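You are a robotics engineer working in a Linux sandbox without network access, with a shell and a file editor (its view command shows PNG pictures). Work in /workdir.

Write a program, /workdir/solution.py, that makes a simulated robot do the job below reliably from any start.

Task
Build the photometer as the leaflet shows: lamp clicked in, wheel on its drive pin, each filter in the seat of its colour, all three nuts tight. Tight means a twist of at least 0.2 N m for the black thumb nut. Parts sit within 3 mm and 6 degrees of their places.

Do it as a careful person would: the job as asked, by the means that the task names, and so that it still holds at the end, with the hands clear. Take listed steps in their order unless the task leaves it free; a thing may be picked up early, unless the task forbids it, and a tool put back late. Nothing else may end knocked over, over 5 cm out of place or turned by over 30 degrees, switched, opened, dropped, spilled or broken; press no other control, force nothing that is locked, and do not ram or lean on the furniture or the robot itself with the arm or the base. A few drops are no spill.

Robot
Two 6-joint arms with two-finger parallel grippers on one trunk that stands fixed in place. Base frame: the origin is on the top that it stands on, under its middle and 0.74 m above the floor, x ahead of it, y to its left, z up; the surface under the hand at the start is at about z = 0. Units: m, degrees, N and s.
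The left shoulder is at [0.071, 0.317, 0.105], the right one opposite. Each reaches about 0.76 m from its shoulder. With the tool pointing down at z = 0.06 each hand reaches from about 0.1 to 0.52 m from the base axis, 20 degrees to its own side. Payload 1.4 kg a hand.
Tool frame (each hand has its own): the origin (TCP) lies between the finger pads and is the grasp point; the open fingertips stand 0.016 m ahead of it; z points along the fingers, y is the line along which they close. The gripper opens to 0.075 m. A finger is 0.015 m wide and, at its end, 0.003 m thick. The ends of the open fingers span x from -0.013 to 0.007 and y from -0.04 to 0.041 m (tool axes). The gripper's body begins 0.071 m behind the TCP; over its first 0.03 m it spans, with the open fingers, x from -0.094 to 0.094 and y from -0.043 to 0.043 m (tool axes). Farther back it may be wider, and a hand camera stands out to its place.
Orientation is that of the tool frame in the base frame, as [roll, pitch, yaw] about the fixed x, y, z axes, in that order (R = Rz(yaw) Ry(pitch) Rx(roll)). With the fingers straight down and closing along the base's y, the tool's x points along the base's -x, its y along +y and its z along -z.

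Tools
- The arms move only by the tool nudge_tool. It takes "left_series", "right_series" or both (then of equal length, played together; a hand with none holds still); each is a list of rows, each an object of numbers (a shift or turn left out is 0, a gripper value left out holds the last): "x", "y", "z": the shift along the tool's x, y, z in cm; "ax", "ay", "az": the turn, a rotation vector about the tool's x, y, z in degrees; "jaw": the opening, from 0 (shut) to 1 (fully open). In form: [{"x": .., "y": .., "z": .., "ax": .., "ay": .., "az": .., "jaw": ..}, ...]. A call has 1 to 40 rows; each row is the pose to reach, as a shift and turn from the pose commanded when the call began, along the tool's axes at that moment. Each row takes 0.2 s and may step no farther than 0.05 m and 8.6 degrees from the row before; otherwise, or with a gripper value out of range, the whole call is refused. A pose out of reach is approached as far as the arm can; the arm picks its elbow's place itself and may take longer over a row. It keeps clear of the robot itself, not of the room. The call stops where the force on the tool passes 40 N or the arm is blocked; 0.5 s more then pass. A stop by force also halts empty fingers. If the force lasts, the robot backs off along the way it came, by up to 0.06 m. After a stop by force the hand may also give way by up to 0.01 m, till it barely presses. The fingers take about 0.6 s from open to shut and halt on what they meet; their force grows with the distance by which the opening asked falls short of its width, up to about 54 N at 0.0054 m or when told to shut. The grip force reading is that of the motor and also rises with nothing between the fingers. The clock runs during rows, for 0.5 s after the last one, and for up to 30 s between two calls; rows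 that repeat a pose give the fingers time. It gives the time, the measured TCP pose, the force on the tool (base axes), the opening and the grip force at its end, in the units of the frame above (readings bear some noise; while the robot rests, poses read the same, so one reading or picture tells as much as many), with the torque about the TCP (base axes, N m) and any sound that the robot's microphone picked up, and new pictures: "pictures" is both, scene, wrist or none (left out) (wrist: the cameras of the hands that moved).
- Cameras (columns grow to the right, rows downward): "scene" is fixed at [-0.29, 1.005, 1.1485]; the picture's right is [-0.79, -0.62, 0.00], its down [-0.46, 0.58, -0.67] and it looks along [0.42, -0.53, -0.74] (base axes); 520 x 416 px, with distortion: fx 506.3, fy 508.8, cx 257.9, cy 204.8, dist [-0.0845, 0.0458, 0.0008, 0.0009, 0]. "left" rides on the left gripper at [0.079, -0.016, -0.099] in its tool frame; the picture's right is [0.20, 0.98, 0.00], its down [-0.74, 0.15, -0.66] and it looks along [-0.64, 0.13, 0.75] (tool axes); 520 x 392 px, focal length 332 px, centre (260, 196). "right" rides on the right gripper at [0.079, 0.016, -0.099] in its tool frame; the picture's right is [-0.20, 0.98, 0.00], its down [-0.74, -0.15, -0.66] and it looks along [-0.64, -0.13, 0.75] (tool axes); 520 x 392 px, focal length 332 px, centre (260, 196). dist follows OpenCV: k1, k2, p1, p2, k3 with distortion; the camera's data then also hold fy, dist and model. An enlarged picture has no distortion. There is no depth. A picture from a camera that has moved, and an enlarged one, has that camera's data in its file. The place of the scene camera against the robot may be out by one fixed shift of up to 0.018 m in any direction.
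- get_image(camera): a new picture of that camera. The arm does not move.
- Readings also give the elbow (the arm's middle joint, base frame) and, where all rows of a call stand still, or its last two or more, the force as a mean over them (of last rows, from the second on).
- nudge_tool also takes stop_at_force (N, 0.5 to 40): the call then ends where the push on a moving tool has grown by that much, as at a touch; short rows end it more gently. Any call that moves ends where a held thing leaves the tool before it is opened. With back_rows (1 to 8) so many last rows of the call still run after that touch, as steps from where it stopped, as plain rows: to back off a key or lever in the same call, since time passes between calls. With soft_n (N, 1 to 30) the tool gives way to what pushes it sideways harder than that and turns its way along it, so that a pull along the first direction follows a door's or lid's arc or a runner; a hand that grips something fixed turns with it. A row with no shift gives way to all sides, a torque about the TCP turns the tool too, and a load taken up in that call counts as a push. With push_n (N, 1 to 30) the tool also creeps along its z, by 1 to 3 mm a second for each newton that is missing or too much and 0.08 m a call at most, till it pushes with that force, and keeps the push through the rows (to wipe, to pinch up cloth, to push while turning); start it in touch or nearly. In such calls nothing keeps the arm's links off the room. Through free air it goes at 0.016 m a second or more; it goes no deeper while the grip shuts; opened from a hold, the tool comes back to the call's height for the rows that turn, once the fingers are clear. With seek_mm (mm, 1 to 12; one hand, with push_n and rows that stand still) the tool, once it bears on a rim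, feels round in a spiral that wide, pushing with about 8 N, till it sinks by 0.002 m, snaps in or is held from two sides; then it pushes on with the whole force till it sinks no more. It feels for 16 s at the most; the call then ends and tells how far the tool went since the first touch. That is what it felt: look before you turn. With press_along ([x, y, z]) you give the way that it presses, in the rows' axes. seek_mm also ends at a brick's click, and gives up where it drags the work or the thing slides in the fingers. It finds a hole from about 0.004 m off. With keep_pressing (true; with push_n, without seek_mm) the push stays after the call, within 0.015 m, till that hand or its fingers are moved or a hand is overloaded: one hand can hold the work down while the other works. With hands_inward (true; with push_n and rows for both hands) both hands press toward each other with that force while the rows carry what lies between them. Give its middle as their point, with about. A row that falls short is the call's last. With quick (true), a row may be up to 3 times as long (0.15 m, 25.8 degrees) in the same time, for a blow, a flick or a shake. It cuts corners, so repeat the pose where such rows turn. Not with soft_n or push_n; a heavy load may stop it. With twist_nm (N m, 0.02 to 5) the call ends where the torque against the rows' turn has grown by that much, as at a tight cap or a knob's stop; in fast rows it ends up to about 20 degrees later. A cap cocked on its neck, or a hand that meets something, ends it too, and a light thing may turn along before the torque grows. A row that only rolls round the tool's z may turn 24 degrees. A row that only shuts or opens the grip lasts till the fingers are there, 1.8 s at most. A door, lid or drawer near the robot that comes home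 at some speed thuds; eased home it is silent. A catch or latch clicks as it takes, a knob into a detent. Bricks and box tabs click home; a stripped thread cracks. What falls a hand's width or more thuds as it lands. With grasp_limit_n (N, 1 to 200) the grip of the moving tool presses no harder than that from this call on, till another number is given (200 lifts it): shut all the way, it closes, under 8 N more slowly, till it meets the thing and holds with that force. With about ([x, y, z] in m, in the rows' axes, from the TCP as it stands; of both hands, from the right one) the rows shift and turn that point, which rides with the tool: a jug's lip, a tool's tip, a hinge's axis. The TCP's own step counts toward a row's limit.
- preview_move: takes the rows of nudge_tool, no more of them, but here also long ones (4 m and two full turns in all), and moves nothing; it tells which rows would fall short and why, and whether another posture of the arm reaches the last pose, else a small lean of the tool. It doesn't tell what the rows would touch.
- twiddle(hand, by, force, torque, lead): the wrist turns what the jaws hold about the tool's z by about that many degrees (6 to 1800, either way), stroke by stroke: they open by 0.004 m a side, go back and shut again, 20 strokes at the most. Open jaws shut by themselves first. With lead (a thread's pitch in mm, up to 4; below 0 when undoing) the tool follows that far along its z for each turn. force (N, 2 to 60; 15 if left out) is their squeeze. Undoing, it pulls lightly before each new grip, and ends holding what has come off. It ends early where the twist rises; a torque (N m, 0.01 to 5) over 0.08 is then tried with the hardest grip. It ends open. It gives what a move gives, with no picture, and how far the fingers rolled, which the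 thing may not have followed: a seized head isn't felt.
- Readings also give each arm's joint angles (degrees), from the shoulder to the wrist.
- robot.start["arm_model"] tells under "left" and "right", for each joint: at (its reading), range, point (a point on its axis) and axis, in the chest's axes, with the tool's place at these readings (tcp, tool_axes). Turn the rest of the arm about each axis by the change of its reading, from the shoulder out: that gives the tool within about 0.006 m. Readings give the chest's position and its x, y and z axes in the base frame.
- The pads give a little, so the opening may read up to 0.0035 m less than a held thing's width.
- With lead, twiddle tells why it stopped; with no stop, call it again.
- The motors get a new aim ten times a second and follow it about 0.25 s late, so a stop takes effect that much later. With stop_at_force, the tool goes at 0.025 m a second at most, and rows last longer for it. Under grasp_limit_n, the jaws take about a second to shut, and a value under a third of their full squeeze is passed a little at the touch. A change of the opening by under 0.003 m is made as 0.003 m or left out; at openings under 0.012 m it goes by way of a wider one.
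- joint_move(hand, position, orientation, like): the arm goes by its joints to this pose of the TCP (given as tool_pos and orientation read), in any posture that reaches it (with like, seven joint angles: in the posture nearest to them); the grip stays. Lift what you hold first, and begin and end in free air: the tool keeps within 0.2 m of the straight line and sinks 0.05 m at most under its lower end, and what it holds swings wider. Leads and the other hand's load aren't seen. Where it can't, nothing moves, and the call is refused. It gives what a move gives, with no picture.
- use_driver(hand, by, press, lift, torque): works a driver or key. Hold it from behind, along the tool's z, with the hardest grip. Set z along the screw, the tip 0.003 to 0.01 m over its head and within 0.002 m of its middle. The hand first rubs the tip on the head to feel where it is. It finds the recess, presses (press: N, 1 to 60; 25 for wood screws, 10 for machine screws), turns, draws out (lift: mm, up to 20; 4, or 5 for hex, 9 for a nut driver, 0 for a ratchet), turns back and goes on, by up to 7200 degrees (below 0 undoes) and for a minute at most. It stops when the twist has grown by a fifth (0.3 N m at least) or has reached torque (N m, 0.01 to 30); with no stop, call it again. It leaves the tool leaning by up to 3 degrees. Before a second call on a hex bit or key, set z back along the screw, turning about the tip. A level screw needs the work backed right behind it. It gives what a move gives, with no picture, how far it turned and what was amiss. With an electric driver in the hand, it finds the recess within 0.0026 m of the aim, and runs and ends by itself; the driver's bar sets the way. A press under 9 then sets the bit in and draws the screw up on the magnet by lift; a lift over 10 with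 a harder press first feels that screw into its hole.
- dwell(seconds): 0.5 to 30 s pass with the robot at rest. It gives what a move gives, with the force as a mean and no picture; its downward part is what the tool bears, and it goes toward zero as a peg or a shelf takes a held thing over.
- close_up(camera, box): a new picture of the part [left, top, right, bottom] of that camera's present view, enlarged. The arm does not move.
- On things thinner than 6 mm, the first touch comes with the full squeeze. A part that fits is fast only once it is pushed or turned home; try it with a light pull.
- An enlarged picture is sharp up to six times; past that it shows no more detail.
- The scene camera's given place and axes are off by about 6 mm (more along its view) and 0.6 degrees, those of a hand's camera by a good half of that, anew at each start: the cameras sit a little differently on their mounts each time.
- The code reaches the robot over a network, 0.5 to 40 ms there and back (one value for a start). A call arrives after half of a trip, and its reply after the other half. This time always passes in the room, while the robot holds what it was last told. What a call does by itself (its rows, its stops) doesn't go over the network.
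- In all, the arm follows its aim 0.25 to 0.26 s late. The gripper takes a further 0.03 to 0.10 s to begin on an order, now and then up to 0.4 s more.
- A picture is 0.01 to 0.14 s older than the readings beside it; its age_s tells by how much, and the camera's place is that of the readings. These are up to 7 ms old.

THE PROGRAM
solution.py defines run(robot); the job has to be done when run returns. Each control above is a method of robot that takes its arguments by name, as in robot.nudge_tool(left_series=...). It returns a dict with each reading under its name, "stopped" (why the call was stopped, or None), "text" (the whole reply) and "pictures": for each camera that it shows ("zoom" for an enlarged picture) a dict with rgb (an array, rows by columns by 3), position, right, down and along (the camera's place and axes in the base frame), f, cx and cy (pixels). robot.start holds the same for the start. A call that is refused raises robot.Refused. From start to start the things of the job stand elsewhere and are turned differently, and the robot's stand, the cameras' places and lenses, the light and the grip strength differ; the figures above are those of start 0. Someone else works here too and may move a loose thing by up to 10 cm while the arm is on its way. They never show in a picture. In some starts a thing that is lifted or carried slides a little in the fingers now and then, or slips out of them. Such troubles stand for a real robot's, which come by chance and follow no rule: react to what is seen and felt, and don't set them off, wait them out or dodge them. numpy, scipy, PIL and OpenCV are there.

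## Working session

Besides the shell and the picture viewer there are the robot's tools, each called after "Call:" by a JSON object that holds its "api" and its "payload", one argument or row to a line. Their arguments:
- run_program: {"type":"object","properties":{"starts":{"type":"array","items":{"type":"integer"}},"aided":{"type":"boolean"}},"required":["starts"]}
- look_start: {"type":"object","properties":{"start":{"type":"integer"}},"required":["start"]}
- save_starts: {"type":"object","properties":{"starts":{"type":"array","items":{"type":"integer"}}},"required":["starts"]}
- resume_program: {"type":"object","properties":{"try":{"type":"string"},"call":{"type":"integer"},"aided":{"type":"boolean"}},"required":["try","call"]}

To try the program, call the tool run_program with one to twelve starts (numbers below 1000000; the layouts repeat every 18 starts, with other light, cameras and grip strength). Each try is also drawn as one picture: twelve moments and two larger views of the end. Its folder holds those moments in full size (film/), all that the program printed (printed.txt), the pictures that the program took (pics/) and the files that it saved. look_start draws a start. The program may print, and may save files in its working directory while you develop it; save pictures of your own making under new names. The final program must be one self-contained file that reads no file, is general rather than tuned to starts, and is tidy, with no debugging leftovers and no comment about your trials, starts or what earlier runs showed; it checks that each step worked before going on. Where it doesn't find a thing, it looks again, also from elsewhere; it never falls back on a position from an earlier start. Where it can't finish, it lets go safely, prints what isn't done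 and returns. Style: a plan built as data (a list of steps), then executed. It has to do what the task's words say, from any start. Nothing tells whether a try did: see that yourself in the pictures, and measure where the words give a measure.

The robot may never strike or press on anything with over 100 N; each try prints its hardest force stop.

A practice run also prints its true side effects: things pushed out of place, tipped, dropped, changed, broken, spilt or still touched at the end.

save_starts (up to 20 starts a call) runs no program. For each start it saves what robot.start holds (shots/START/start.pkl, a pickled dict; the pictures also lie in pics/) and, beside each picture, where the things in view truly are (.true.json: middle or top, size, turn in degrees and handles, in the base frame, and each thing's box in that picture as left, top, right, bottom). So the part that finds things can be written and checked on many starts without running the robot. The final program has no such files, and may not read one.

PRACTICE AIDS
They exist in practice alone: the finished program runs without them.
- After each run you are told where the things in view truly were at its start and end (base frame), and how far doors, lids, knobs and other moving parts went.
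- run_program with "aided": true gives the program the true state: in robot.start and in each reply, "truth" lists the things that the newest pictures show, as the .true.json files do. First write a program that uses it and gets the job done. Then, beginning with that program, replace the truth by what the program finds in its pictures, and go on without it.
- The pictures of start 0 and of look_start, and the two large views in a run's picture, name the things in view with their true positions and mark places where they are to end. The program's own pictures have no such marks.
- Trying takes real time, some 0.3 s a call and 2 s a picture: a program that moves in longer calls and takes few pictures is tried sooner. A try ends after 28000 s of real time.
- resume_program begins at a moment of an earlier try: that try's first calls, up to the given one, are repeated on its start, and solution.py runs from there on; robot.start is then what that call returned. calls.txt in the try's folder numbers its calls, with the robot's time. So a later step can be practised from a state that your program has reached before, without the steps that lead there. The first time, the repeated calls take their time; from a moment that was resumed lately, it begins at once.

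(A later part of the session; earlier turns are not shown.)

```bash
cd /workdir/dev/src; cat 70_builder.py; cat ../hooks.py; cat ../../solution.py
```

```text
# ------------------------------------------------------------------ building

SQUEEZE = 40  # newtons
PITCH = 1.25
TIGHT = 0.42  # newton metres as they are read, the wrist's own friction included
GAP = 14  # how far over its first touch a part is lined up


class Builder(Scout):
    """Carries out the steps."""

    def __init__(self, robot):
        super().__init__(robot)
        self.random = np.random.default_rng(0)
        self.unrest = 0.0  # how far to stray from the easiest grip, so that a new attempt differs from the last

    # ---- taking

    def seated(self, thing, step):
        """Whether the part needs no more than to be fastened or checked where it is."""
        offset = inv(self.target(step)) @ thing.pose
        return (norm(offset[:2, 3]) < 3 and lean_of(offset) < 8 * DEG
                and offset[2, 3] < (step.travel + 2 if step.fastening else 2.5))

    def taking(self, arm, thing, tilts=TILTS):
        opening = thing.kind.grip[0] + 2 * PLAY * arm.caution
        pose = shift(z=max(0, FLOOR - thing.points[:, 2].min())) @ thing.pose
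        return (effort(arm, pose, grip_poses(thing.kind, tilts), 25, opening, self.room(thing))
                + self.unrest * self.random.random(len(HEADINGS)))

    def putting(self, arm, step, without=None):
        cost = effort(arm, self.target(step), grip_poses(step.kind), step.travel + GAP, step.kind.grip[0] + PLAY,
                      self.room(without), STROKE * (step.fastening == "screw"))
        in_view = (abs(wrapped(HEADINGS, np.pi)) < step.askew + DEG) & (TILTS[:, None] < step.kind.steepest)
        return np.where(in_view, cost, np.inf)

    def carries(self, arm, thing, step):
        """The easiest ways for the arm to take the part: straight to its place, and to the table first."""
        fallen = lean_of(thing.pose) > 25 * DEG and not thing.kind.period
        tilts = ALL_TILTS if fallen else TILTS
        taking = self.taking(arm, thing, tilts)
        cost = taking + abs(tilts[:, None]) / (5 * DEG)
        yield Carry(200 + cost.min(), arm, grip_poses(thing.kind, tilts)[np.unravel_index(cost.argmin(), cost.shape)])
        if self.seated(thing, step):
            both = taking + self.putting(arm, step, thing) - 100
            yield best_carry(arm, thing.kind, both, both)
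        elif not fallen:
            yield best_carry(arm, thing.kind, taking, self.putting(arm, step, thing))

    def choose(self, step):
        """The loose part for the step and the easiest way to carry it."""
        parts = [thing for thing in self.loose if thing.kind is step.kind]
        for thing in parts:
            if self.seated(thing, step) and not thing.kind.period:
                thing.pose = shift(*thing.place) @ turn(2, yaw_of(self.target(step)))
        for caution in (1.0, 0.65, 0.35):
            for arm in self.arms:
                arm.caution = caution
            options = [(thing, carry) for thing in parts for arm in self.arms for carry in self.carries(arm, thing, step)]
            thing, carry = min(options, key=lambda option: option[1].cost + (option[1].arm is not self.arm))
            if carry.cost < np.inf:
                return thing, carry
        thing.lost = True
        raise Trouble(f"neither hand can get at the {step.kind.name}")

    def take(self, thing, carry):
        arm, kind = carry.arm, thing.kind
        depth = thing.points[:, 2].max() - (thing.pose @ carry.grip @ shift(z=16))[2, 3]

        def over(gap):
            return arm.raised(thing.pose @ carry.grip, depth + gap)

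        self.take_turn(arm)
        arm.travel(over(max(25, 80 - kind.height)), self.room(), kind.grip[0] + 2 * PLAY * arm.caution)
        arm.rest()
        self.look_round(thing)
        self.look_closely(thing)
        arm.move(arm.calibration.tool(over(10)))
        arm.move(arm.calibration.tool(over(6)))
        self.look_closely(thing)
        arm.move(shift(z=4) @ thing.pose @ carry.grip, 6)
        if arm.settle(thing.pose @ carry.grip, 1.2, tries=3) > 4:
            raise Trouble(f"the fingers do not get round the {kind.name}")
        arm.set_fingers(0, grasp_limit_n=SQUEEZE)
        arm.held = Thing(kind, inv(arm.tool) @ thing.pose)
        arm.held.pose[1, 3] -= (arm.held.pose @ carry.grip @ shift(z=12))[1, 3]
        self.loose.remove(thing)
        arm.check_grip()

    # ---- putting

    def see_guide(self, step, pictures, part, error):
        """The place for the step as these pictures show it: by all that is built, then by what holds together."""
        guide, at = self.piece(step.guide), shift(*step.at)
        frame, spread = guide.pose, slack(error, (error / 5, error / 5, 0.5), at)
        seen = fit(joined(self.built, frame), frame, spread, pictures, [part.solid], 1.5)
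        if not seen.good(0.45, 40):
            raise Trouble(f"the {guide.kind.name} is not seen")

        def refit(group, count, views=pictures):
            moved = seen.pose @ inv(frame)
            others = [(thing.kind.shape, moved @ thing.pose) for thing in self.built if thing not in group]
            laid = fit(joined(group, frame), seen.pose, slack(0.8, (0.2, 0.2, 1.5), inv(frame) @ group[0].pose),
                       views, others + [part.solid], 1.5)
            return laid if laid.good(0.6, count) else None

        turning = self.pieces(WHEEL, *FILTERS.values())
        if turning:
            wheel, base = refit(turning[:1], 50), refit(self.pieces(BASE, NUT), 70)
            if wheel and base and base.count > 130:
                turned = turning[0].pose @ turn(2, 0.7 * yaw_of(inv(base.pose) @ wheel.pose)) @ inv(turning[0].pose)
                for thing in turning:
                    thing.pose = turned @ thing.pose
            seen = (wheel if step.guide is WHEEL else base) or seen
        if step.guide is BRIDGE:
            seen = refit(self.pieces(BRIDGE, VIAL), 50, pictures[::-1]) or seen
        return seen.pose @ at

    def line_up(self, step, spin, error, sag=2.5):
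        """Looks at the held part and at the guide, and returns the part's place as this arm sees it."""
        arm, held = self.arm, self.arm.held
        part = Thing(held.kind, arm.tool @ held.pose)
        entry = Thing(held.kind, shift(z=step.travel) @ self.target(step))
        wide, close = arm.look(), arm.close_up(np.vstack([part.points, entry.points]))
        pads, fits = inv(held.pose) @ shift(z=10), []
        for slide in (error, 5):
            fits.append(fit(part.kind.shape, part.pose, slack((slide, 0.5, slide), (0.7, 2 * slide, 1), pads), [close],
                            [thing.solid for thing in self.built], 0.7))
            if fits[-1].good(0.55):
                break
        laid = fits[-1] if fits[-1].quality > fits[0].quality + 0.1 else fits[0]
        if not laid.good(0.35):
            raise Trouble(f"the {part.kind.name} is not seen in the hand")
        part.pose = laid.pose if part.kind.period else laid.pose @ turn(2, -twist_of(inv(part.pose) @ laid.pose)[5])
        held.pose = inv(arm.tool) @ part.pose
        return self.see_guide(step, [wide, close], part, sag) @ turn(2, spin)

    def hover(self, step, spin):
        """Brings the held part down in stages to just over its first touch, lining it up. Returns its place."""
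        arm, place = self.arm, self.target(step) @ turn(2, spin)

        def tool(gap):
            return shift(z=step.travel + gap) @ place @ inv(arm.held.pose)

        arm.move(tool(GAP), 6)
        seen = self.line_up(step, spin, 2)
        if arm.gaps(tool(step.stop - step.travel), self.room(), arm.opening + PLAY, with_held=False).min() < -2:
            raise Trouble(f"the {step.kind.name} has slid too far in the fingers")
        place = seen
        arm.move(tool(10), 4)
        place = self.line_up(step, spin, 0.7)
        arm.move(tool(7), 4)
        arm.move(tool(4), 4)
        return place

    def height(self, step):
        """How far above its place the held part is seen to be."""
        arm = self.arm
        place = self.line_up(step, 0, 1, 3)
        return (inv(place) @ arm.tool @ arm.held.pose)[2, 3]

    def lower(self, pose, ledge=0):
        """Takes the held part down toward the pose, as far as it goes under a light push."""
        arm, goal = self.arm, pose @ inv(self.arm.held.pose)
        for stage in [ledge + 7, ledge + 4] * (ledge > 0) + [-1.5] * 3:
            height = arm.tool[2, 3] - goal[2, 3]
            if height > stage + 2:
                above = shift(z=max(stage + 1, height - 3)) @ goal
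                rows = [*arm.line(arm.tool, above, 4), *arm.line(above, shift(z=stage) @ goal, 4)]
                if not arm.play([*rows, rows[-1]], stop_at_force=16) or arm.push > 8:
                    break

    def wiggle(self, pose):
        """Circles the held part round the pose, pressing lightly, so that it slips off a ledge."""
        count = np.arange(24)
        radius, angle = np.minimum(0.5 * (count + 1), 0.7 * count[::-1]).clip(max=2.5), count * np.pi / 4
        parts = (shift(radius * np.cos(angle), radius * np.sin(angle), -7) @ pose
                 @ turn(2, radius * 0.5 * DEG * np.sin(2 * angle / 3)))
        self.arm.play(self.arm.calibration.joints(parts @ inv(self.arm.held.pose)), touching=True)

    def insert(self, step, spin):
        """Lowers the part, and lines it up afresh or feels for the hole as long as it stays up. Returns its place."""
        for count in range(5):
            place = self.hover(step, spin)
            self.lower(shift(z=step.stop) @ place, step.ledge)
            height = self.height(step)
            if count and not step.kind.period and height > max(step.stop + 2.2, step.travel - 4):
                self.arm.feel_for_hole()
                self.lower(shift(z=step.stop) @ place, step.ledge)
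                height = self.height(step)
            for _ in range(3):
                if step.ledge and 1.2 < height < step.ledge + 3:
                    self.wiggle(shift(z=height) @ place)
                    self.lower(shift(z=step.stop) @ place)
                    height = self.height(step)
            if height < step.stop + 2.2:
                return place
        raise Trouble(f"the {step.kind.name} does not go in")

    def click(self, step, place):
        """Presses the part on, harder and harder, till it is heard to snap."""
        arm, seat = self.arm, place @ inv(self.arm.held.pose)
        for depth in range(0, 20, 2):
            if not any(each.snapped for each in self.arms) and arm.push < 32:
                arm.play([arm.calibration.joints(shift(z=-depth) @ seat)], touching=True)
        arm.play(arm.line(arm.aimed, shift(z=-1) @ seat, 3), touching=True)
        if not any(each.snapped for each in self.arms):
            raise Trouble(f"the {step.kind.name} did not click")

    def screw(self, step, place):
        """Runs the nut down stroke by stroke and tightens it."""
        arm, opening = self.arm, step.kind.grip[0] + PLAY
        grip, height = inv(arm.held.pose), min(self.height(step), step.stop)
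        angles = np.arange(-90, 91, 5) * DEG
        tools = np.array([shift(z=z) @ place @ turn(2, angles) @ grip for z in (0, step.stop)])
        fine = ((joint_room(arm.calibration.joints(tools)) > DEG)
                & (arm.gaps(tools, self.room(), opening, with_held=False).min(-1) > 0)).all(0)
        low = min(angles[(angles < 0) & ~fine].max(initial=-95 * DEG) + 5 * DEG, -20 * DEG)
        high = max(angles[(angles > 0) & ~fine].min(initial=95 * DEG) - 5 * DEG, 20 * DEG)

        def heading():
            return yaw_of(inv(place) @ arm.tool @ inv(grip))

        def arc(start, end, stride):
            angles = np.linspace(start, end, int(abs(end - start) / (stride * DEG)) + 2)[1:]
            return list(arm.calibration.joints(shift(z=height) @ place @ turn(2, angles) @ grip))

        def regrip(end, squeeze):
            here, back = arc(heading(), heading(), 8), arc(heading(), end, 16)
            arm.play(here * 2 + back + back[-1:] * 2, [opening] * (len(back) + 3) + [0], touching=True, quick=True,
                     grasp_limit_n=squeeze)
            arm.check_grip()

        def tight():
            regrip(min(high, low + 60 * DEG), 200)
            for row in arc(heading(), max(low, heading() - 35 * DEG), 1.2):
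                arm.play([row], touching=True)
                if arm.twist > TIGHT:
                    return True
            return False

        for stroke in range(int(2 * step.stop / PITCH * 2 * np.pi / (high - low))):
            start = heading()
            free = arm.play(arc(start, low, 7.5 if height > 2.2 else 4.5), touching=True, twist_nm=0.25)
            height = max(0, height - PITCH * (start - heading()) / (2 * np.pi))
            if not free or stroke % 4 == 3:
                height = min(self.height(step), step.stop)
            if not free and height < 2.5 and tight():
                return
            regrip(high, SQUEEZE)
        raise Trouble(f"the {step.kind.name} does not get tight")

    def let_go(self):
        """Opens the fingers and draws them up clear of the part, which counts as lost till it is seen again."""
        arm, kind = self.arm, self.arm.held.kind
        part = Thing(kind, arm.tool @ arm.held.pose, lost=True, tumbled=True)
        arm.held = None
        self.loose.append(part)
        arm.play([arm.joints], touching=True)
        arm.set_fingers(max(arm.opening, kind.grip[0]) + PLAY)
        arm.move(arm.calibration.tool(arm.raised(arm.tool, kind.height - kind.grip[1] + 8)), 5)
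        return part

    def check(self, step, part, spin):
        """Looks whether the part stands in its place, and notes it as built."""
        arm, seated = self.arm, Thing(step.kind, self.target(step) @ turn(2, spin))
        arm.set_fingers(max(40, arm.opening))
        wide, close = arm.look(), arm.close_up(seated.points)
        place = self.see_guide(step, [wide, close], part, 2.5) @ turn(2, spin)
        laid = fit(step.kind.shape, place, slack((0.7, 0.7, 2), (1.5, 1.5, 2)), [close],
                   [thing.solid for thing in self.built], 1)
        miss = twist_of(inv(place) @ laid.pose)
        tilt = norm(miss[3:5])
        if (not laid.good(0.35) or norm(miss[:2]) > 3.5 or abs(miss[2]) > 2.5 or tilt > 5 * DEG
                or miss[2] + step.kind.radius * tilt > 3):
            raise Trouble(f"the {step.kind.name} is not in its place")
        if step.kind.period:
            seated.pose = seated.pose @ shift(*miss[:2]) @ turn(2, miss[5])
        self.loose.remove(part)
        self.built.append(seated)

    def bare_spots(self, kind):
        """Points of the table with room for such a part all round, the nearest to the hand first."""
        room = 5 * cv2.distanceTransform(self.bare, cv2.DIST_L2, 3)
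        spots = TABLE[::6, ::6][room[::6, ::6] > kind.radius + 20]
        spots = spots[(spots[:, 0] > 130) & (spots[:, 0] < DEPTH + 50)]
        for thing in self.room():
            spots = spots[thing.distance(spots + (0, 0, 2)) > kind.radius + 45]
        return spots[np.argsort(norm(spots - self.arm.tool[:3, 3], axis=1))]

    def resting_place(self, step):
        """A pose for the held part on the bare table, as upright as may be, from which it can go to its place."""
        arm, held, kind = self.arm, self.arm.held, step.kind
        tilts = wrapped(np.arctan2(held.pose[0, 2], -held.pose[2, 2]) + ALL_TILTS)
        tools = turn(2, HEADINGS) @ (turn(0, np.pi) @ turn(1, tilts[abs(tilts) < 58 * DEG]))[:, None]
        parts = tools @ held.pose
        feet = shift(-parts[..., 0, 3], -parts[..., 1, 3], -carried(parts, kind.shape.points)[..., 2].min(-1))
        tools, parts = feet @ tools, feet @ parts
        putting, options = [self.putting(each, step) for each in self.arms], []
        things = self.room() + [Thing(KEEP_OUT, thing.pose) for thing in self.fixed if thing.kind in (POLE, SHOULDER)]
        for spot in self.bare_spots(kind):
            cost = effort(arm, shift(*spot), tools, 25, kind.grip[0] + PLAY, things) + lean_of(parts) / (3 * DEG)
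            if cost.min() < np.inf:
                taking = [self.taking(each, Thing(kind, shift(*spot))) for each in self.arms]
                onward = [min(best_carry(each, kind, np.roll(first, -turns, 1), second).cost
                              for each, first, second in zip(self.arms, taking, putting))
                          for turns in range(len(HEADINGS) if kind.period else 1)]
                cost += np.take(onward, np.round(yaw_of(parts) / HEADINGS[1]).astype(int), mode="wrap")
            if cost.min() < np.inf:
                options.append((cost.min(), shift(*spot) @ parts[np.unravel_index(cost.argmin(), cost.shape)]))
            if len(options) == 8:
                break
        if not options:
            raise Stuck(f"there is no room to set the {kind.name} down")
        return min(options, key=lambda option: option[0])[1]

    def set_down(self, step):
        pose = self.resting_place(step)
        self.arm.convey(shift(z=12) @ pose, self.room())
        self.arm.settle(shift(z=6) @ pose @ inv(self.arm.held.pose), 2, tries=2)
        self.lower(pose)
        self.let_go()

    def attempt(self, step):
        """Tries the step from whatever state the last attempt has left. Tells whether the part is in its place."""
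        if self.arm.held:
            self.set_down(step) if self.arm.grips else self.let_go()
        for thing in self.loose:
            if thing.lost:
                self.search(thing, step)
        thing, carry = self.choose(step)
        seated = self.seated(thing, step)
        self.take(thing, carry)
        if carry.spin is None and not seated:
            return False
        if seated:
            spin = yaw_of(inv(self.target(step)) @ thing.pose)
        else:
            spin = carry.spin
            self.arm.convey(shift(z=step.travel + GAP) @ self.target(step) @ turn(2, spin), self.room())
            place = self.insert(step, spin)
        try:
            if step.fastening:
                getattr(self, step.fastening)(step, self.line_up(step, spin, 2) if seated else place)
        finally:
            part = self.let_go()
        self.check(step, part, spin)
        return True
"""development hooks: log calls, fits and overlays"""
import numpy as np,time,os,pickle,cv2,inspect,re
np.set_printoptions(precision=1,suppress=True,linewidth=200)
class Dev:
    def __init__(s,robot,M,overlays=True):
        s.r=robot;s.M=M;s.Refused=robot.Refused;s.start=robot.start;s.f=open('log.txt','w',buffering=1);s.n=0;s.t=0;s.k=0;s.t0=time.time();s.truth={};s.calls=[];os.makedirs('ov',exist_ok=True);s.keep(robot.start)
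        fit0=M.fit;names={id(k.shape):k.name for k in [M.BASE]+[st.kind for st in M.PLAN]}
        def fit(shape,guess,spread,pictures,others=(),margin=2.0):
            F=fit0(shape,guess,spread,pictures,others,margin);who=inspect.stack(0)[1].function
            if who not in('sightings','find_base','add_fingers','matched') or (who=='find_base' and F.quality>.6):
                d=M.twist_of(M.inv(guess)@F.pose);d[:3]=F.pose[:3,3]-guess[:3,3];d[3:]/=M.DEG;s.k+=1
                s.say(f'  fit{s.k} {who} {names.get(id(shape),'guide')} q{F.quality:.2f} n{F.count} at{F.pose[:3,3]} d{d}')
                if overlays and who!='find_base':
                    ims=[]
                    for p in pictures:
                        im=p.data['rgb'].copy()
                        for x,y in M.Outline(p,shape,F.pose,others,margin).pixels: cv2.circle(im,(int(round(x)),int(round(y))),1,(255,0,255),-1)
                        ims.append(cv2.resize(im,(520,392)))
                    cv2.imwrite(f'ov/{s.k}.jpg',np.hstack(ims)[...,::-1]);pickle.dump((names.get(id(shape)),guess,spread,[(p.eye,p.hand[1],p.hand[0].blocks,p.grey,dict(p.data,rgb=cv2.imencode('.png',p.data['rgb'])[1])) for p in pictures],[(names.get(id(a)),b) for a,b in others],margin),open(f'ov/{s.k}.pkl','wb'))
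            return F
        M.fit=fit
        rec0=M.recognised
        def recognised(kind,pictures,guesses,known):
            t=time.time();F=rec0(kind,pictures,guesses,known);s.k+=1
            s.say(f'  rec{s.k} {kind.name} {len(pictures)}p q{F.quality:.2f} n{F.count:.0f} lead{(guesses[0]@kind.middle)[:3,3]} mid{(F.pose@kind.middle)[:3,3]} lean{M.lean_of(F.pose)/M.DEG:.0f} {time.time()-t:.0f}s')
            ims=[]
            for p in pictures:
                im=p.data['rgb'].copy()
                for x,y in M.Outline(p,kind.shape,F.pose,[k.solid for k in known],1).pixels: cv2.circle(im,(int(round(x)),int(round(y))),1,(255,0,255),-1)
                ims.append(cv2.resize(im,(520,392)))
            cv2.imwrite(f'ov/{s.k}.jpg',np.hstack(ims)[...,::-1])
            pickle.dump((kind.name,[(p.eye,p.hand[1],p.hand[0].blocks,p.grey,dict(p.data,rgb=cv2.imencode('.png',p.data['rgb'])[1])) for p in pictures],guesses,[(k.kind.name,k.pose) for k in known]),open(f'ov/{s.k}.rec','wb'))
            return F
        M.recognised=recognised
    def say(s,*a): print(*a,file=s.f)
    def keep(s,o):
        for t in o.get('truth') or []: s.truth[t['name'],tuple(t['centre'])]=t
    def __getattr__(s,n):
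        f=getattr(s.r,n)
        def g(**k):
            o=f(**k);s.n+=1;s.t=o.get('time_s',s.t);s.last=o;s.keep(o);who=[x.function for x in inspect.stack(0)[1:4]]
            h=k.get('hand') or ('left' if 'left_series' in k else 'right' if 'right_series' in k else None)
            if h:
                rows=k.get(h+'_series');ex={a:b for a,b in k.items() if 'series' not in a and a!='hand'}
                odd=[l for l in o["text"].split("\n") if l and ("of reach" in l or not re.match(r"(left|right|chest |time_s|truth)",l.strip()))]
                s.say(f"#{s.n} {s.t:.0f}s {h[0]} {'<'.join(w for w in who if w!='play')} {len(rows) if rows else n} p{1000*np.array(o[h+'_tool_pos'])} F{np.array(o[h+'_wrist_force'])} T{np.round(o[h+'_ft_torque'],2).tolist()} o{1000*o[h+'_opening']:.1f}",ex or '',*[l[:300] for l in odd])
            return o
        return g

def names(M): return {k.name:k for k in [M.BASE,M.POLE,M.SHOULDER,M.PILLAR]+[st.kind for st in M.PLAN]}
def save(r,b,tag,extra=None):
    pk=lambda L:[(t.kind.name,t.pose,t.lost,t.tumbled) for t in L]
    st=dict(n=r.n,start=r.start,arms=[(a.calibration,a.grey,a.aim,a.held and (a.held.kind.name,a.held.pose),a.snapped) for a in b.arms],
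        arm=b.arms.index(b.arm),bare=b.bare,extra=extra,**{n:pk(getattr(b,n)) for n in('built','loose','fixed','misses')})
    os.makedirs('ck',exist_ok=True);pickle.dump(st,open(f'ck/{tag}.pkl','wb'));r.say(f'== checkpoint {tag} call {r.n} t={r.t:.0f} wall={time.time()-r.t0:.0f}')
def load(r,M,path):
    st=pickle.load(open('/workdir/runs/'+path,'rb'));now=r.start;r.start=st['start'];r.n=st['n'];b=M.Builder(r);K=names(M)
    for a,(c,g,aim,h,sn) in zip(b.arms,st['arms']):
        a.calibration,a.chain,a.grey,a.aim,a.reply,a.snapped=c,c.chain,g,aim,now,sn;a.held=h and M.Thing(K[h[0]],h[1])
    for n in('built','loose','fixed','misses'): setattr(b,n,[M.Thing(K[k],*rest) for k,*rest in st[n]])
    b.arm=b.arms[st['arm']];b.bare=st['bare']
    return b,st['extra']
def sabotage(r,M,chance,seed,once=True):
    '''let go of the part somewhere on its carry'''
    rng=np.random.default_rng(seed);run0=M.Arm.run;done={}
    def run(a,joints,opening=None):
        st=inspect.stack(0);key=getattr(r,'step',None)
        if a.held and st[1].function=='convey' and st[2].function=='attempt' and key not in done:
            done[key]=1
            if rng.random()<(chance(key) if callable(chance) else chance):
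                n=int(rng.integers(3,len(joints)));w=a.opening
                a.play(list(joints[:n]),[0]*(n-1)+[w+12]);a.play([a.joints],0)
                r.say('SABOTAGE',a.held.kind.name,n,len(joints),(a.tool@a.held.pose)[:3,3]);raise M.Trouble('dropped on purpose')
        return run0(a,joints,opening)
    M.Arm.run=run
def drive(robot,M,resume=None,until=99,overlays=True,drops=0,prepare=None):
    """M.run with logging and checkpoints"""
    import traceback,sys
    r=Dev(robot,M,overlays);B0=M.Builder;att0=B0.attempt;count={};first=0
    if resume:
        b,first=load(r,M,resume);b.get_bearings=lambda:True;prepare and prepare(b);M.Builder=lambda robot:b
    if drops: sabotage(r,M,drops,int(time.time()*1e3)%100000)
    plan=list(M.PLAN);M.PLAN[:]=plan[first:] if resume else plan
    def attempt(b,step):
        i=plan.index(step);k=count[i]=count.get(i,-1)+1
        r.step=i
        if i>=until: return True
        save(r,b,f'{i}_{k}',i);r.say('STEP',i,k,step.kind.name)
        try: return att0(b,step)
        except Exception as e:
            where='<'.join(f.name for f in traceback.extract_tb(sys.exc_info()[2])[:0:-1]);r.say('!!',i,k,repr(e),where);print(f'[{i}.{k} call {r.n} {where}]',end=' ');raise
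    B0.attempt=attempt
    try: M.run(r)
    finally: print(f't={r.t:.0f} wall={time.time()-r.t0:.0f} calls={r.n}')
import sys,os; sys.path.insert(0,'/workdir/dev')
import lib as M,hooks,inspect,numpy as np
def run(robot):
    if int(os.getcwd().split('start')[-1]) in (90,91):
        lu=M.Builder.line_up
        def line_up(b,step,*a):
            p=lu(b,step,*a);i=M.PLAN.index(step)
            if inspect.stack(0)[1].function=='hover' and i in (1,3,4,7,12,15,16,17,18):
                p=M.shift(2.5*np.cos(i*2.),2.5*np.sin(i*2.))@p
            return p
        M.Builder.line_up=line_up
    hooks.drive(robot,M)
```

```bash
cd /workdir; cat dev/src/20_things.py | sed -n 1,230p; cat runs/040_start98/printed.txt | head -30
```

```text
# -------------------------------------------------------------------- things

SPINDLE, STUD, DRIVE_PIN = (-30, 0), (18, 0), (-30, -22.5)  # on the base
POSTS = ((18, 66), (18, -66))
SEAT_COLOURS = ("red", "orange", "yellow", "green", "teal", "blue", "purple", "white")
SEATS = {colour: tuple(at[:2]) for colour, at in zip(SEAT_COLOURS, circle(48, 0, 8))}  # on the wheel
COLOURS = {  # the ranges of hue, of saturation and of brightness against the table
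    "red": ((-8, 9), (0.3, 1), (0.4, 9)), "orange": ((17, 31), (0.3, 1), (0.5, 9)),
    "yellow": ((46, 60), (0.3, 1), (0.6, 9)), "green": ((105, 140), (0.25, 1), (0.3, 9)),
    "teal": ((168, 192), (0.25, 1), (0.4, 9)), "blue": ((226, 245), (0.3, 1), (0.4, 9)),
    "purple": ((272, 298), (0.25, 1), (0.35, 9)), "navy": ((209, 222), (0.35, 1), (0.4, 9)),
    "brass": ((34, 50), (0.3, 1), (0.4, 9)), "lamp": ((46, 80), (0.15, 0.65), (0.7, 9)),
    "brown": ((8, 30), (0.4, 1), (0.3, 9)), "pale": ((0, 360), (0, 0.15), (0.7, 9)), "metal": ((0, 360), (0, 0.55), (0, 9)),
    "white": ((0, 360), (0, 0.1), (1.05, 9)), "steel": ((0, 360), (0, 0.3), (0.7, 9)),
    "black": ((0, 360), (0, 0.35), (0, 0.6)), "mirror": ((0, 360), (0, 0.55), (0.7, 9))}


@dataclass(eq=False)
class Kind:
    """What one sort of thing looks like. Its frame lies at the middle of its foot."""
    name: str
    shape: Shape
    radius: float
    height: float
    rings: list = ()  # (radius, height) of the circles that catch the eye from above
    patches: list = ()  # (colour, points of that colour)
    grip: tuple = ()  # its width where it is gripped, and the fingertips' height above its foot
    ring_at: tuple = (0, 0)
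    period: float = 0.0  # the turn after which it looks the same again; 0 if it is round
    flanks: list = ()  # (colour, points of that colour) on its sides and underneath

    @property
    def middle(self):
        return shift(z=self.height / 2)

    @property
    def flip(self):
        return self.middle @ turn(0, np.pi) @ inv(self.middle)

    @property
    def steepest(self):
        """The tilt of the hand beyond which the top of a tall part hides its foot from the camera."""
        return (18 if self.height > 30 else 90) * DEG

    @cached_property
    def reach(self):
        """How far it reaches from its middle."""
        return norm(self.shape.points - self.middle[:3, 3], axis=1).max()

    def colours(self, eye):
        """(colour, points of that colour) as far as they show to an eye."""
        return [(colour, points[~self.shape.hides(points, eye, -0.3)]) for colour, points in (*self.patches, *self.flanks)]


def flank(colour, *rings):
    return colour, np.vstack([circle(radius, z, 12) for radius, z in rings])


def base_kind():
    shape = Shape().block([(x * (110 - inset), y * (85 - inset), z) for x in (-1, 1) for y in (-1, 1)
                           for z, inset in ((0, 0), (28, 0), (31.8, 4))])
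    for side in (-1, 1):
        shape.line((80.05 + 19.95 * side, -54, 32.2), (80.05 + 19.95 * side, 54, 32.2))
        shape.line((61, 55 * side, 32.2), (99, 55 * side, 32.2))
        for y in (48.65, 19.74, 14.52):
            shape.line((70, y * side, 32.2), (90, y * side, 32.2))
        for y in (-34, 0, 34):
            shape.line((80.12 + 15.32 * side, y - 10, 32.2), (80.12 + 15.32 * side, y + 10, 32.2))
        shape.line((109.6 * side, -75, 30.4), (109.6 * side, 75, 30.4), (-side, 0, 0))
        shape.line((-100, 84.6 * side, 30.4), (100, 84.6 * side, 30.4), (0, -side, 0))
    for at, low, top in ((SPINDLE, 56, 88), (POSTS[0], 32, 100), (POSTS[1], 32, 100)):
        shape.wall(4, low + 2, top - 18, at).rim(3, top, -1, at).drum(4, low, top - 1, at)
    shape.rim(28, 56, at=SPINDLE).drum(28, 53, 56, SPINDLE).rim(19.85, 32, 1, SPINDLE).drum(20, 32, 53, SPINDLE)
    shape.rim(4, 38, -1, STUD).rim(4.85, 32, 1, STUD).drum(5, 32, 37, STUD)
    frame = [(x, y, 32) for x in (62.4, 97.7) for y in (-40, -17, 17, 40)] + [(80, 52, 32), (80, -52, 32)]
    top = [(x, y, 32) for x in (-95, -70, 45) for y in (-70, -45, 45, 70)]
    return Kind("base", shape, 140, 100, [(28, 56)], [("navy", np.array(frame)), ("white", np.array(top))],
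                ring_at=SPINDLE, period=360 * DEG)


def wheel_kind():
    shape = Shape().rim(66, 4, -1).rim(66, 0, 1).drum(66, 0, 4).rim(15, 20).rim(4.55, 20).drum(15, 4, 20)
    shape.rim(5.25, 4.2, at=(0, -22.5))
    patches = [("black", circle(60, 4, 16)[1::2])]
    for colour, at in SEATS.items():
        shape.rim(13.9, 9, -1, at).rim(13.9, 4, 1, at).rim(10.9, 9, at=at).drum(13.9, 4, 9, at)
        patches.append((colour, circle(12.4, 9, 8, at)))
    return Kind("wheel", shape, 66, 20, [(66, 3)], patches, (30, 8), period=360 * DEG)


def bridge_kind():
    shape = Shape().box((-19, 19), (-80, 80), (0, 8)).rim(18.6, 24).rim(16.07, 24).drum(18.6, 8, 24)
    for side in (-1, 1):
        for z, facing in ((8, -side), (0, side)):
            shape.line((19 * side, -77, z), (19 * side, 77, z), (facing, 0, 0))
            shape.line((-17, 80 * side, z), (17, 80 * side, z), (0, facing, 0))
        shape.rim(4.95, 8, at=(0, 66 * side))
    plate = [(x, y, 8) for x in (-12, 12) for y in (-72, -55, -40, 40, 55, 72)]
    return Kind("bridge", shape, 82, 24, [(18.6, 24), (16, 24)], [("navy", np.array(plate))], (37.2, 12),
                period=180 * DEG)


def filter_kind(colour):
    shape = Shape().rim(10, 15.4).rim(6.94, 16).rim(10, 1.1, 1).wall(10, 2, 14).drum(10, 1.1, 15.4)
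    shape.underside(8.7, 6.4).underside(10, z=1.1)
    return Kind(colour + " filter", shape, 10, 16, [(10, 15.4)], [(colour, circle(8.4, 16, 12))], (20, 7.5),
                flanks=[flank(colour.replace("white", "pale"), (7.5, 0), (10, 5), (10, 11))])


BASE, WHEEL, BRIDGE = base_kind(), wheel_kind(), bridge_kind()
FILTERS = {colour: filter_kind(colour) for colour in SEAT_COLOURS}
PLUG = Kind("lamp plug",
            Shape().rim(5, 16.2).rim(9, 14.8).rim(9, 0, 1).underside(9, 6.4).wall(9, 1, 13).drum(9, 0, 14.8),
            9, 16, [(9, 14.8), (5, 16.2)], [("lamp", circle(2.5, 16.2, 6)), ("brass", circle(7.3, 16, 10))], (18, 4),
            flanks=[flank("brass", (7.5, 0), (9, 4), (9, 11))])
DIFFUSER = Kind("diffuser",
                Shape().rim(13, 13).rim(13, 0, 1).underside(13, 10.5).wall(13, 1, 12).drum(13, 0, 13),
                13, 14, [(13, 13)], [("white", np.vstack([circle(10, 13.5, 8), circle(4, 14, 4)]))], (26, 3.5),
                flanks=[flank("pale", (11.7, 0), (13, 4), (13, 9))])
NUT = Kind("thumb nut",
           Shape().rim(7.25, 16).rim(4.35, 16).rim(13.4, 14.6, -1).rim(13.4, 5, 1).underside(7.8, 4.35)
           .underside(13.4, z=5).wall(7.8, 0.5, 3.5).drum(13.3, 5, 14.6).drum(7.2, 0, 16),
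           13.5, 16, [(13.3, 14.6), (7.2, 16)], [("black", circle(10, 16, 10)), ("brass", circle(5.8, 16, 8))], (27, 4.5),
           flanks=[flank("black", (11, 5), (13.3, 8), (13.3, 12)), flank("brass", (6, 0), (7.8, 2))])
SPACER = Kind("spacer",
              Shape().rim(9, 48).rim(5.66, 48).rim(9, 0, 1).underside(9, 5.66).wall(9, 2, 46).drum(9, 0, 48),
              9, 48, [(9, 48), (5, 48)], [("steel", circle(7.3, 48, 8)), ("black", circle(1.5, 48, 4))], (18, 32),
              flanks=[flank("metal", (7.3, 0), (9, 12), (9, 36))])
VIAL = Kind("vial",
            Shape().rim(15.7, 52.1).rim(14.5, 29.85, 1).rim(14.5, 1.8, 1).underside(14.5, z=1.8).underside(16, z=36.5)
            .wall(14.5, 3, 28).wall(16, 38, 50).drum(14.5, 0, 37).drum(15.6, 37, 52.1),
            16, 53, [(15.7, 52.1)], [("white", np.vstack([circle(12, 53, 8), circle(5, 53, 4)]))], (32, 37),
            flanks=[flank("brown", (8, 0), (14.5, 9), (14.5, 22)), flank("pale", (16, 45))])
HOOD = Kind("hood",
            Shape().rim(12, 62.3).rim(23, 60, -1).rim(21, 62, 1).rim(23, 0, 1).underside(23, 20.5).wall(23, 2, 58).drum(23, 0, 60),
            23, 62, [(23, 60), (12, 62.3)], [("black", circle(17, 62, 12)), ("mirror", circle(6, 62.3, 6))], (46, 42),
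            flanks=[flank("black", (7, 0), (23, 15), (23, 45))])
POLE = Kind("camera pole", Shape().drum(52, 0, 50).drum(42, 0, 110).drum(35, 0, 200, (-25, 0)).drum(45, 0, 500, (-65, 0)),
            110, 500)
SHOULDER = Kind("shoulder", Shape().drum(55, 0, 140), 55, 140)
KEEP_OUT = Kind("room round the robot's body", Shape().drum(115, 0, 300), 115, 300)
OTHER_ARM = Kind("other arm", Shape().drum(70, 0, 420), 70, 420)
PILLAR = Kind("backdrop", Shape().drum(40, 0, 90).drum(40, 0, 280, (25, 0)), 65, 280)

FINGER = np.array([  # along the tool's z: how far back a finger reaches in x, and its thickness
    (-71, -94, 28), (-54, -94, 23), (-47, -72, 20), (-40, -60, 17), (-27, -45, 12), (-13, -31, 7), (3, -17, 4.5),
    (16.3, -5, 2.5)])


def hand_shape(opening):
    """The fingers and what else of the hand its camera sees, in the tool's frame."""
    shape = Shape().box((-94, 12), (-70, 70), (-140, -58))
    for side in (-1, 1):
        for sections in (FINGER[5:], FINGER[3:6], FINGER[1:4]):
            shape.block([(x, side * (opening / 2 + y), z) for z, back, thickness in sections
                         for x in (7.5, back) for y in (0, thickness)])
    return shape


def hand_points(opening, side):
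    """Points all over the hand, in the tool's frame."""
    points = []
    for z in (16.3, 12, 8, 3, -2, -8, -13, -20, -27, -34, -40, -47, -54):
        back, thickness = (np.interp(z, FINGER[:, 0], column) for column in FINGER.T[1:])
        points += [(x, sign * (opening / 2 + y), z) for x in np.linspace(back, 7, 4 if z > 0 else 6 if z > -30 else 8)
                   for y in (0, thickness) for sign in (-1, 1)]
    points += [(x, y, z) for x in np.linspace(-94, 10, 8) for y in np.linspace(-43, 43, 7) for z in (-71, -101)]
    camera = np.array([84, -16 if side == "left" else 16, -103])
    points += [camera + (x, y, z) for x in (-15, 15) for y in (-15, 0, 15) for z in (-15, 15)]
    return np.vstack([points, np.linspace(camera, (-10, 0, -140), 6)]
                     + [circle(36, z, 8, (-44, 0)) for z in (-140, -180)])


def open_fingers():
    """The outline of the fully open fingers against the table, in the tool's frame."""
    shape = Shape()
    outside = np.array([(6.29, 39.94, 15.56), (7.36, 44.14, -12.74), (8.29, 54.49, -40)])
    inside = np.array([(5.94, 37.5, 16.2), (-4.9, 37.5, 16.51), (-16.81, 37.5, 3.38), (-28.68, 37.5, -14)])
    for corners in (outside, inside, outside * [1, -1, 1], inside * [1, -1, 1]):
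        for start, end in zip(corners, corners[1:]):
            shape.line(start, end, step=1.5)
    return shape


@dataclass(eq=False)
class Thing:
    kind: Kind
    pose: np.ndarray
    lost: bool = False  # it is no longer known to be at that pose
    tumbled: bool = False  # it may lie any way up

    @property
    def place(self):
        return self.pose[:3, 3]

    @property
    def middle(self):
        return (self.pose @ self.kind.middle)[:3, 3]

    @property
    def upright(self):
        return lean_of(self.pose) < 4 * DEG

    @property
    def solid(self):
        return self.kind.shape, self.pose

    @property
    def points(self):
        return carried(self.pose, self.kind.shape.points)

    def distance(self, points):
        return self.kind.shape.distance(carried(inv(self.pose), points))


def joined(things, frame):
    """One shape for all these upright things, in the given frame."""
    whole = Shape()
    for thing in things:
        shape, pose = thing.kind.shape, inv(frame) @ thing.pose
        spin, side, rise = pose[:2, :2], pose[:2, 3], pose[2, 3]
        whole.edges = np.concatenate([whole.edges, shape.edges @ pose[:3, :3].T + np.outer([1, 0, 0], pose[:3, 3])])
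        whole.walls += [(spin @ at + side, radius, heights + rise) for at, radius, heights in shape.walls]
        whole.drums += [(spin @ at + side, radius, low + rise, high + rise) for at, radius, low, high in shape.drums]
        whole.blocks += [planes @ inv(pose) for planes in shape.blocks]
    return whole
Trying again: no way is clear.
Trying again: no way is clear.
Trying again: no way is clear.
Trying again: no way is clear.
Trying again: no way is clear.
Trying again: no way is clear.
Trying again: no way is clear.
Trying again: no way is clear.
Trying again: no way is clear.
Trying again: no way is clear.
Trying again: no way is clear.
Trying again: no way is clear.
Stopped, because too many attempts have failed. Not put in: lamp plug, diffuser, wheel, thumb nut, red filter, orange filter, yellow filter, green filter, teal filter, blue filter, purple filter, white filter, spacer, spacer, bridge, thumb nut, thumb nut, vial, hood.
t=130 wall=141 calls=87
```

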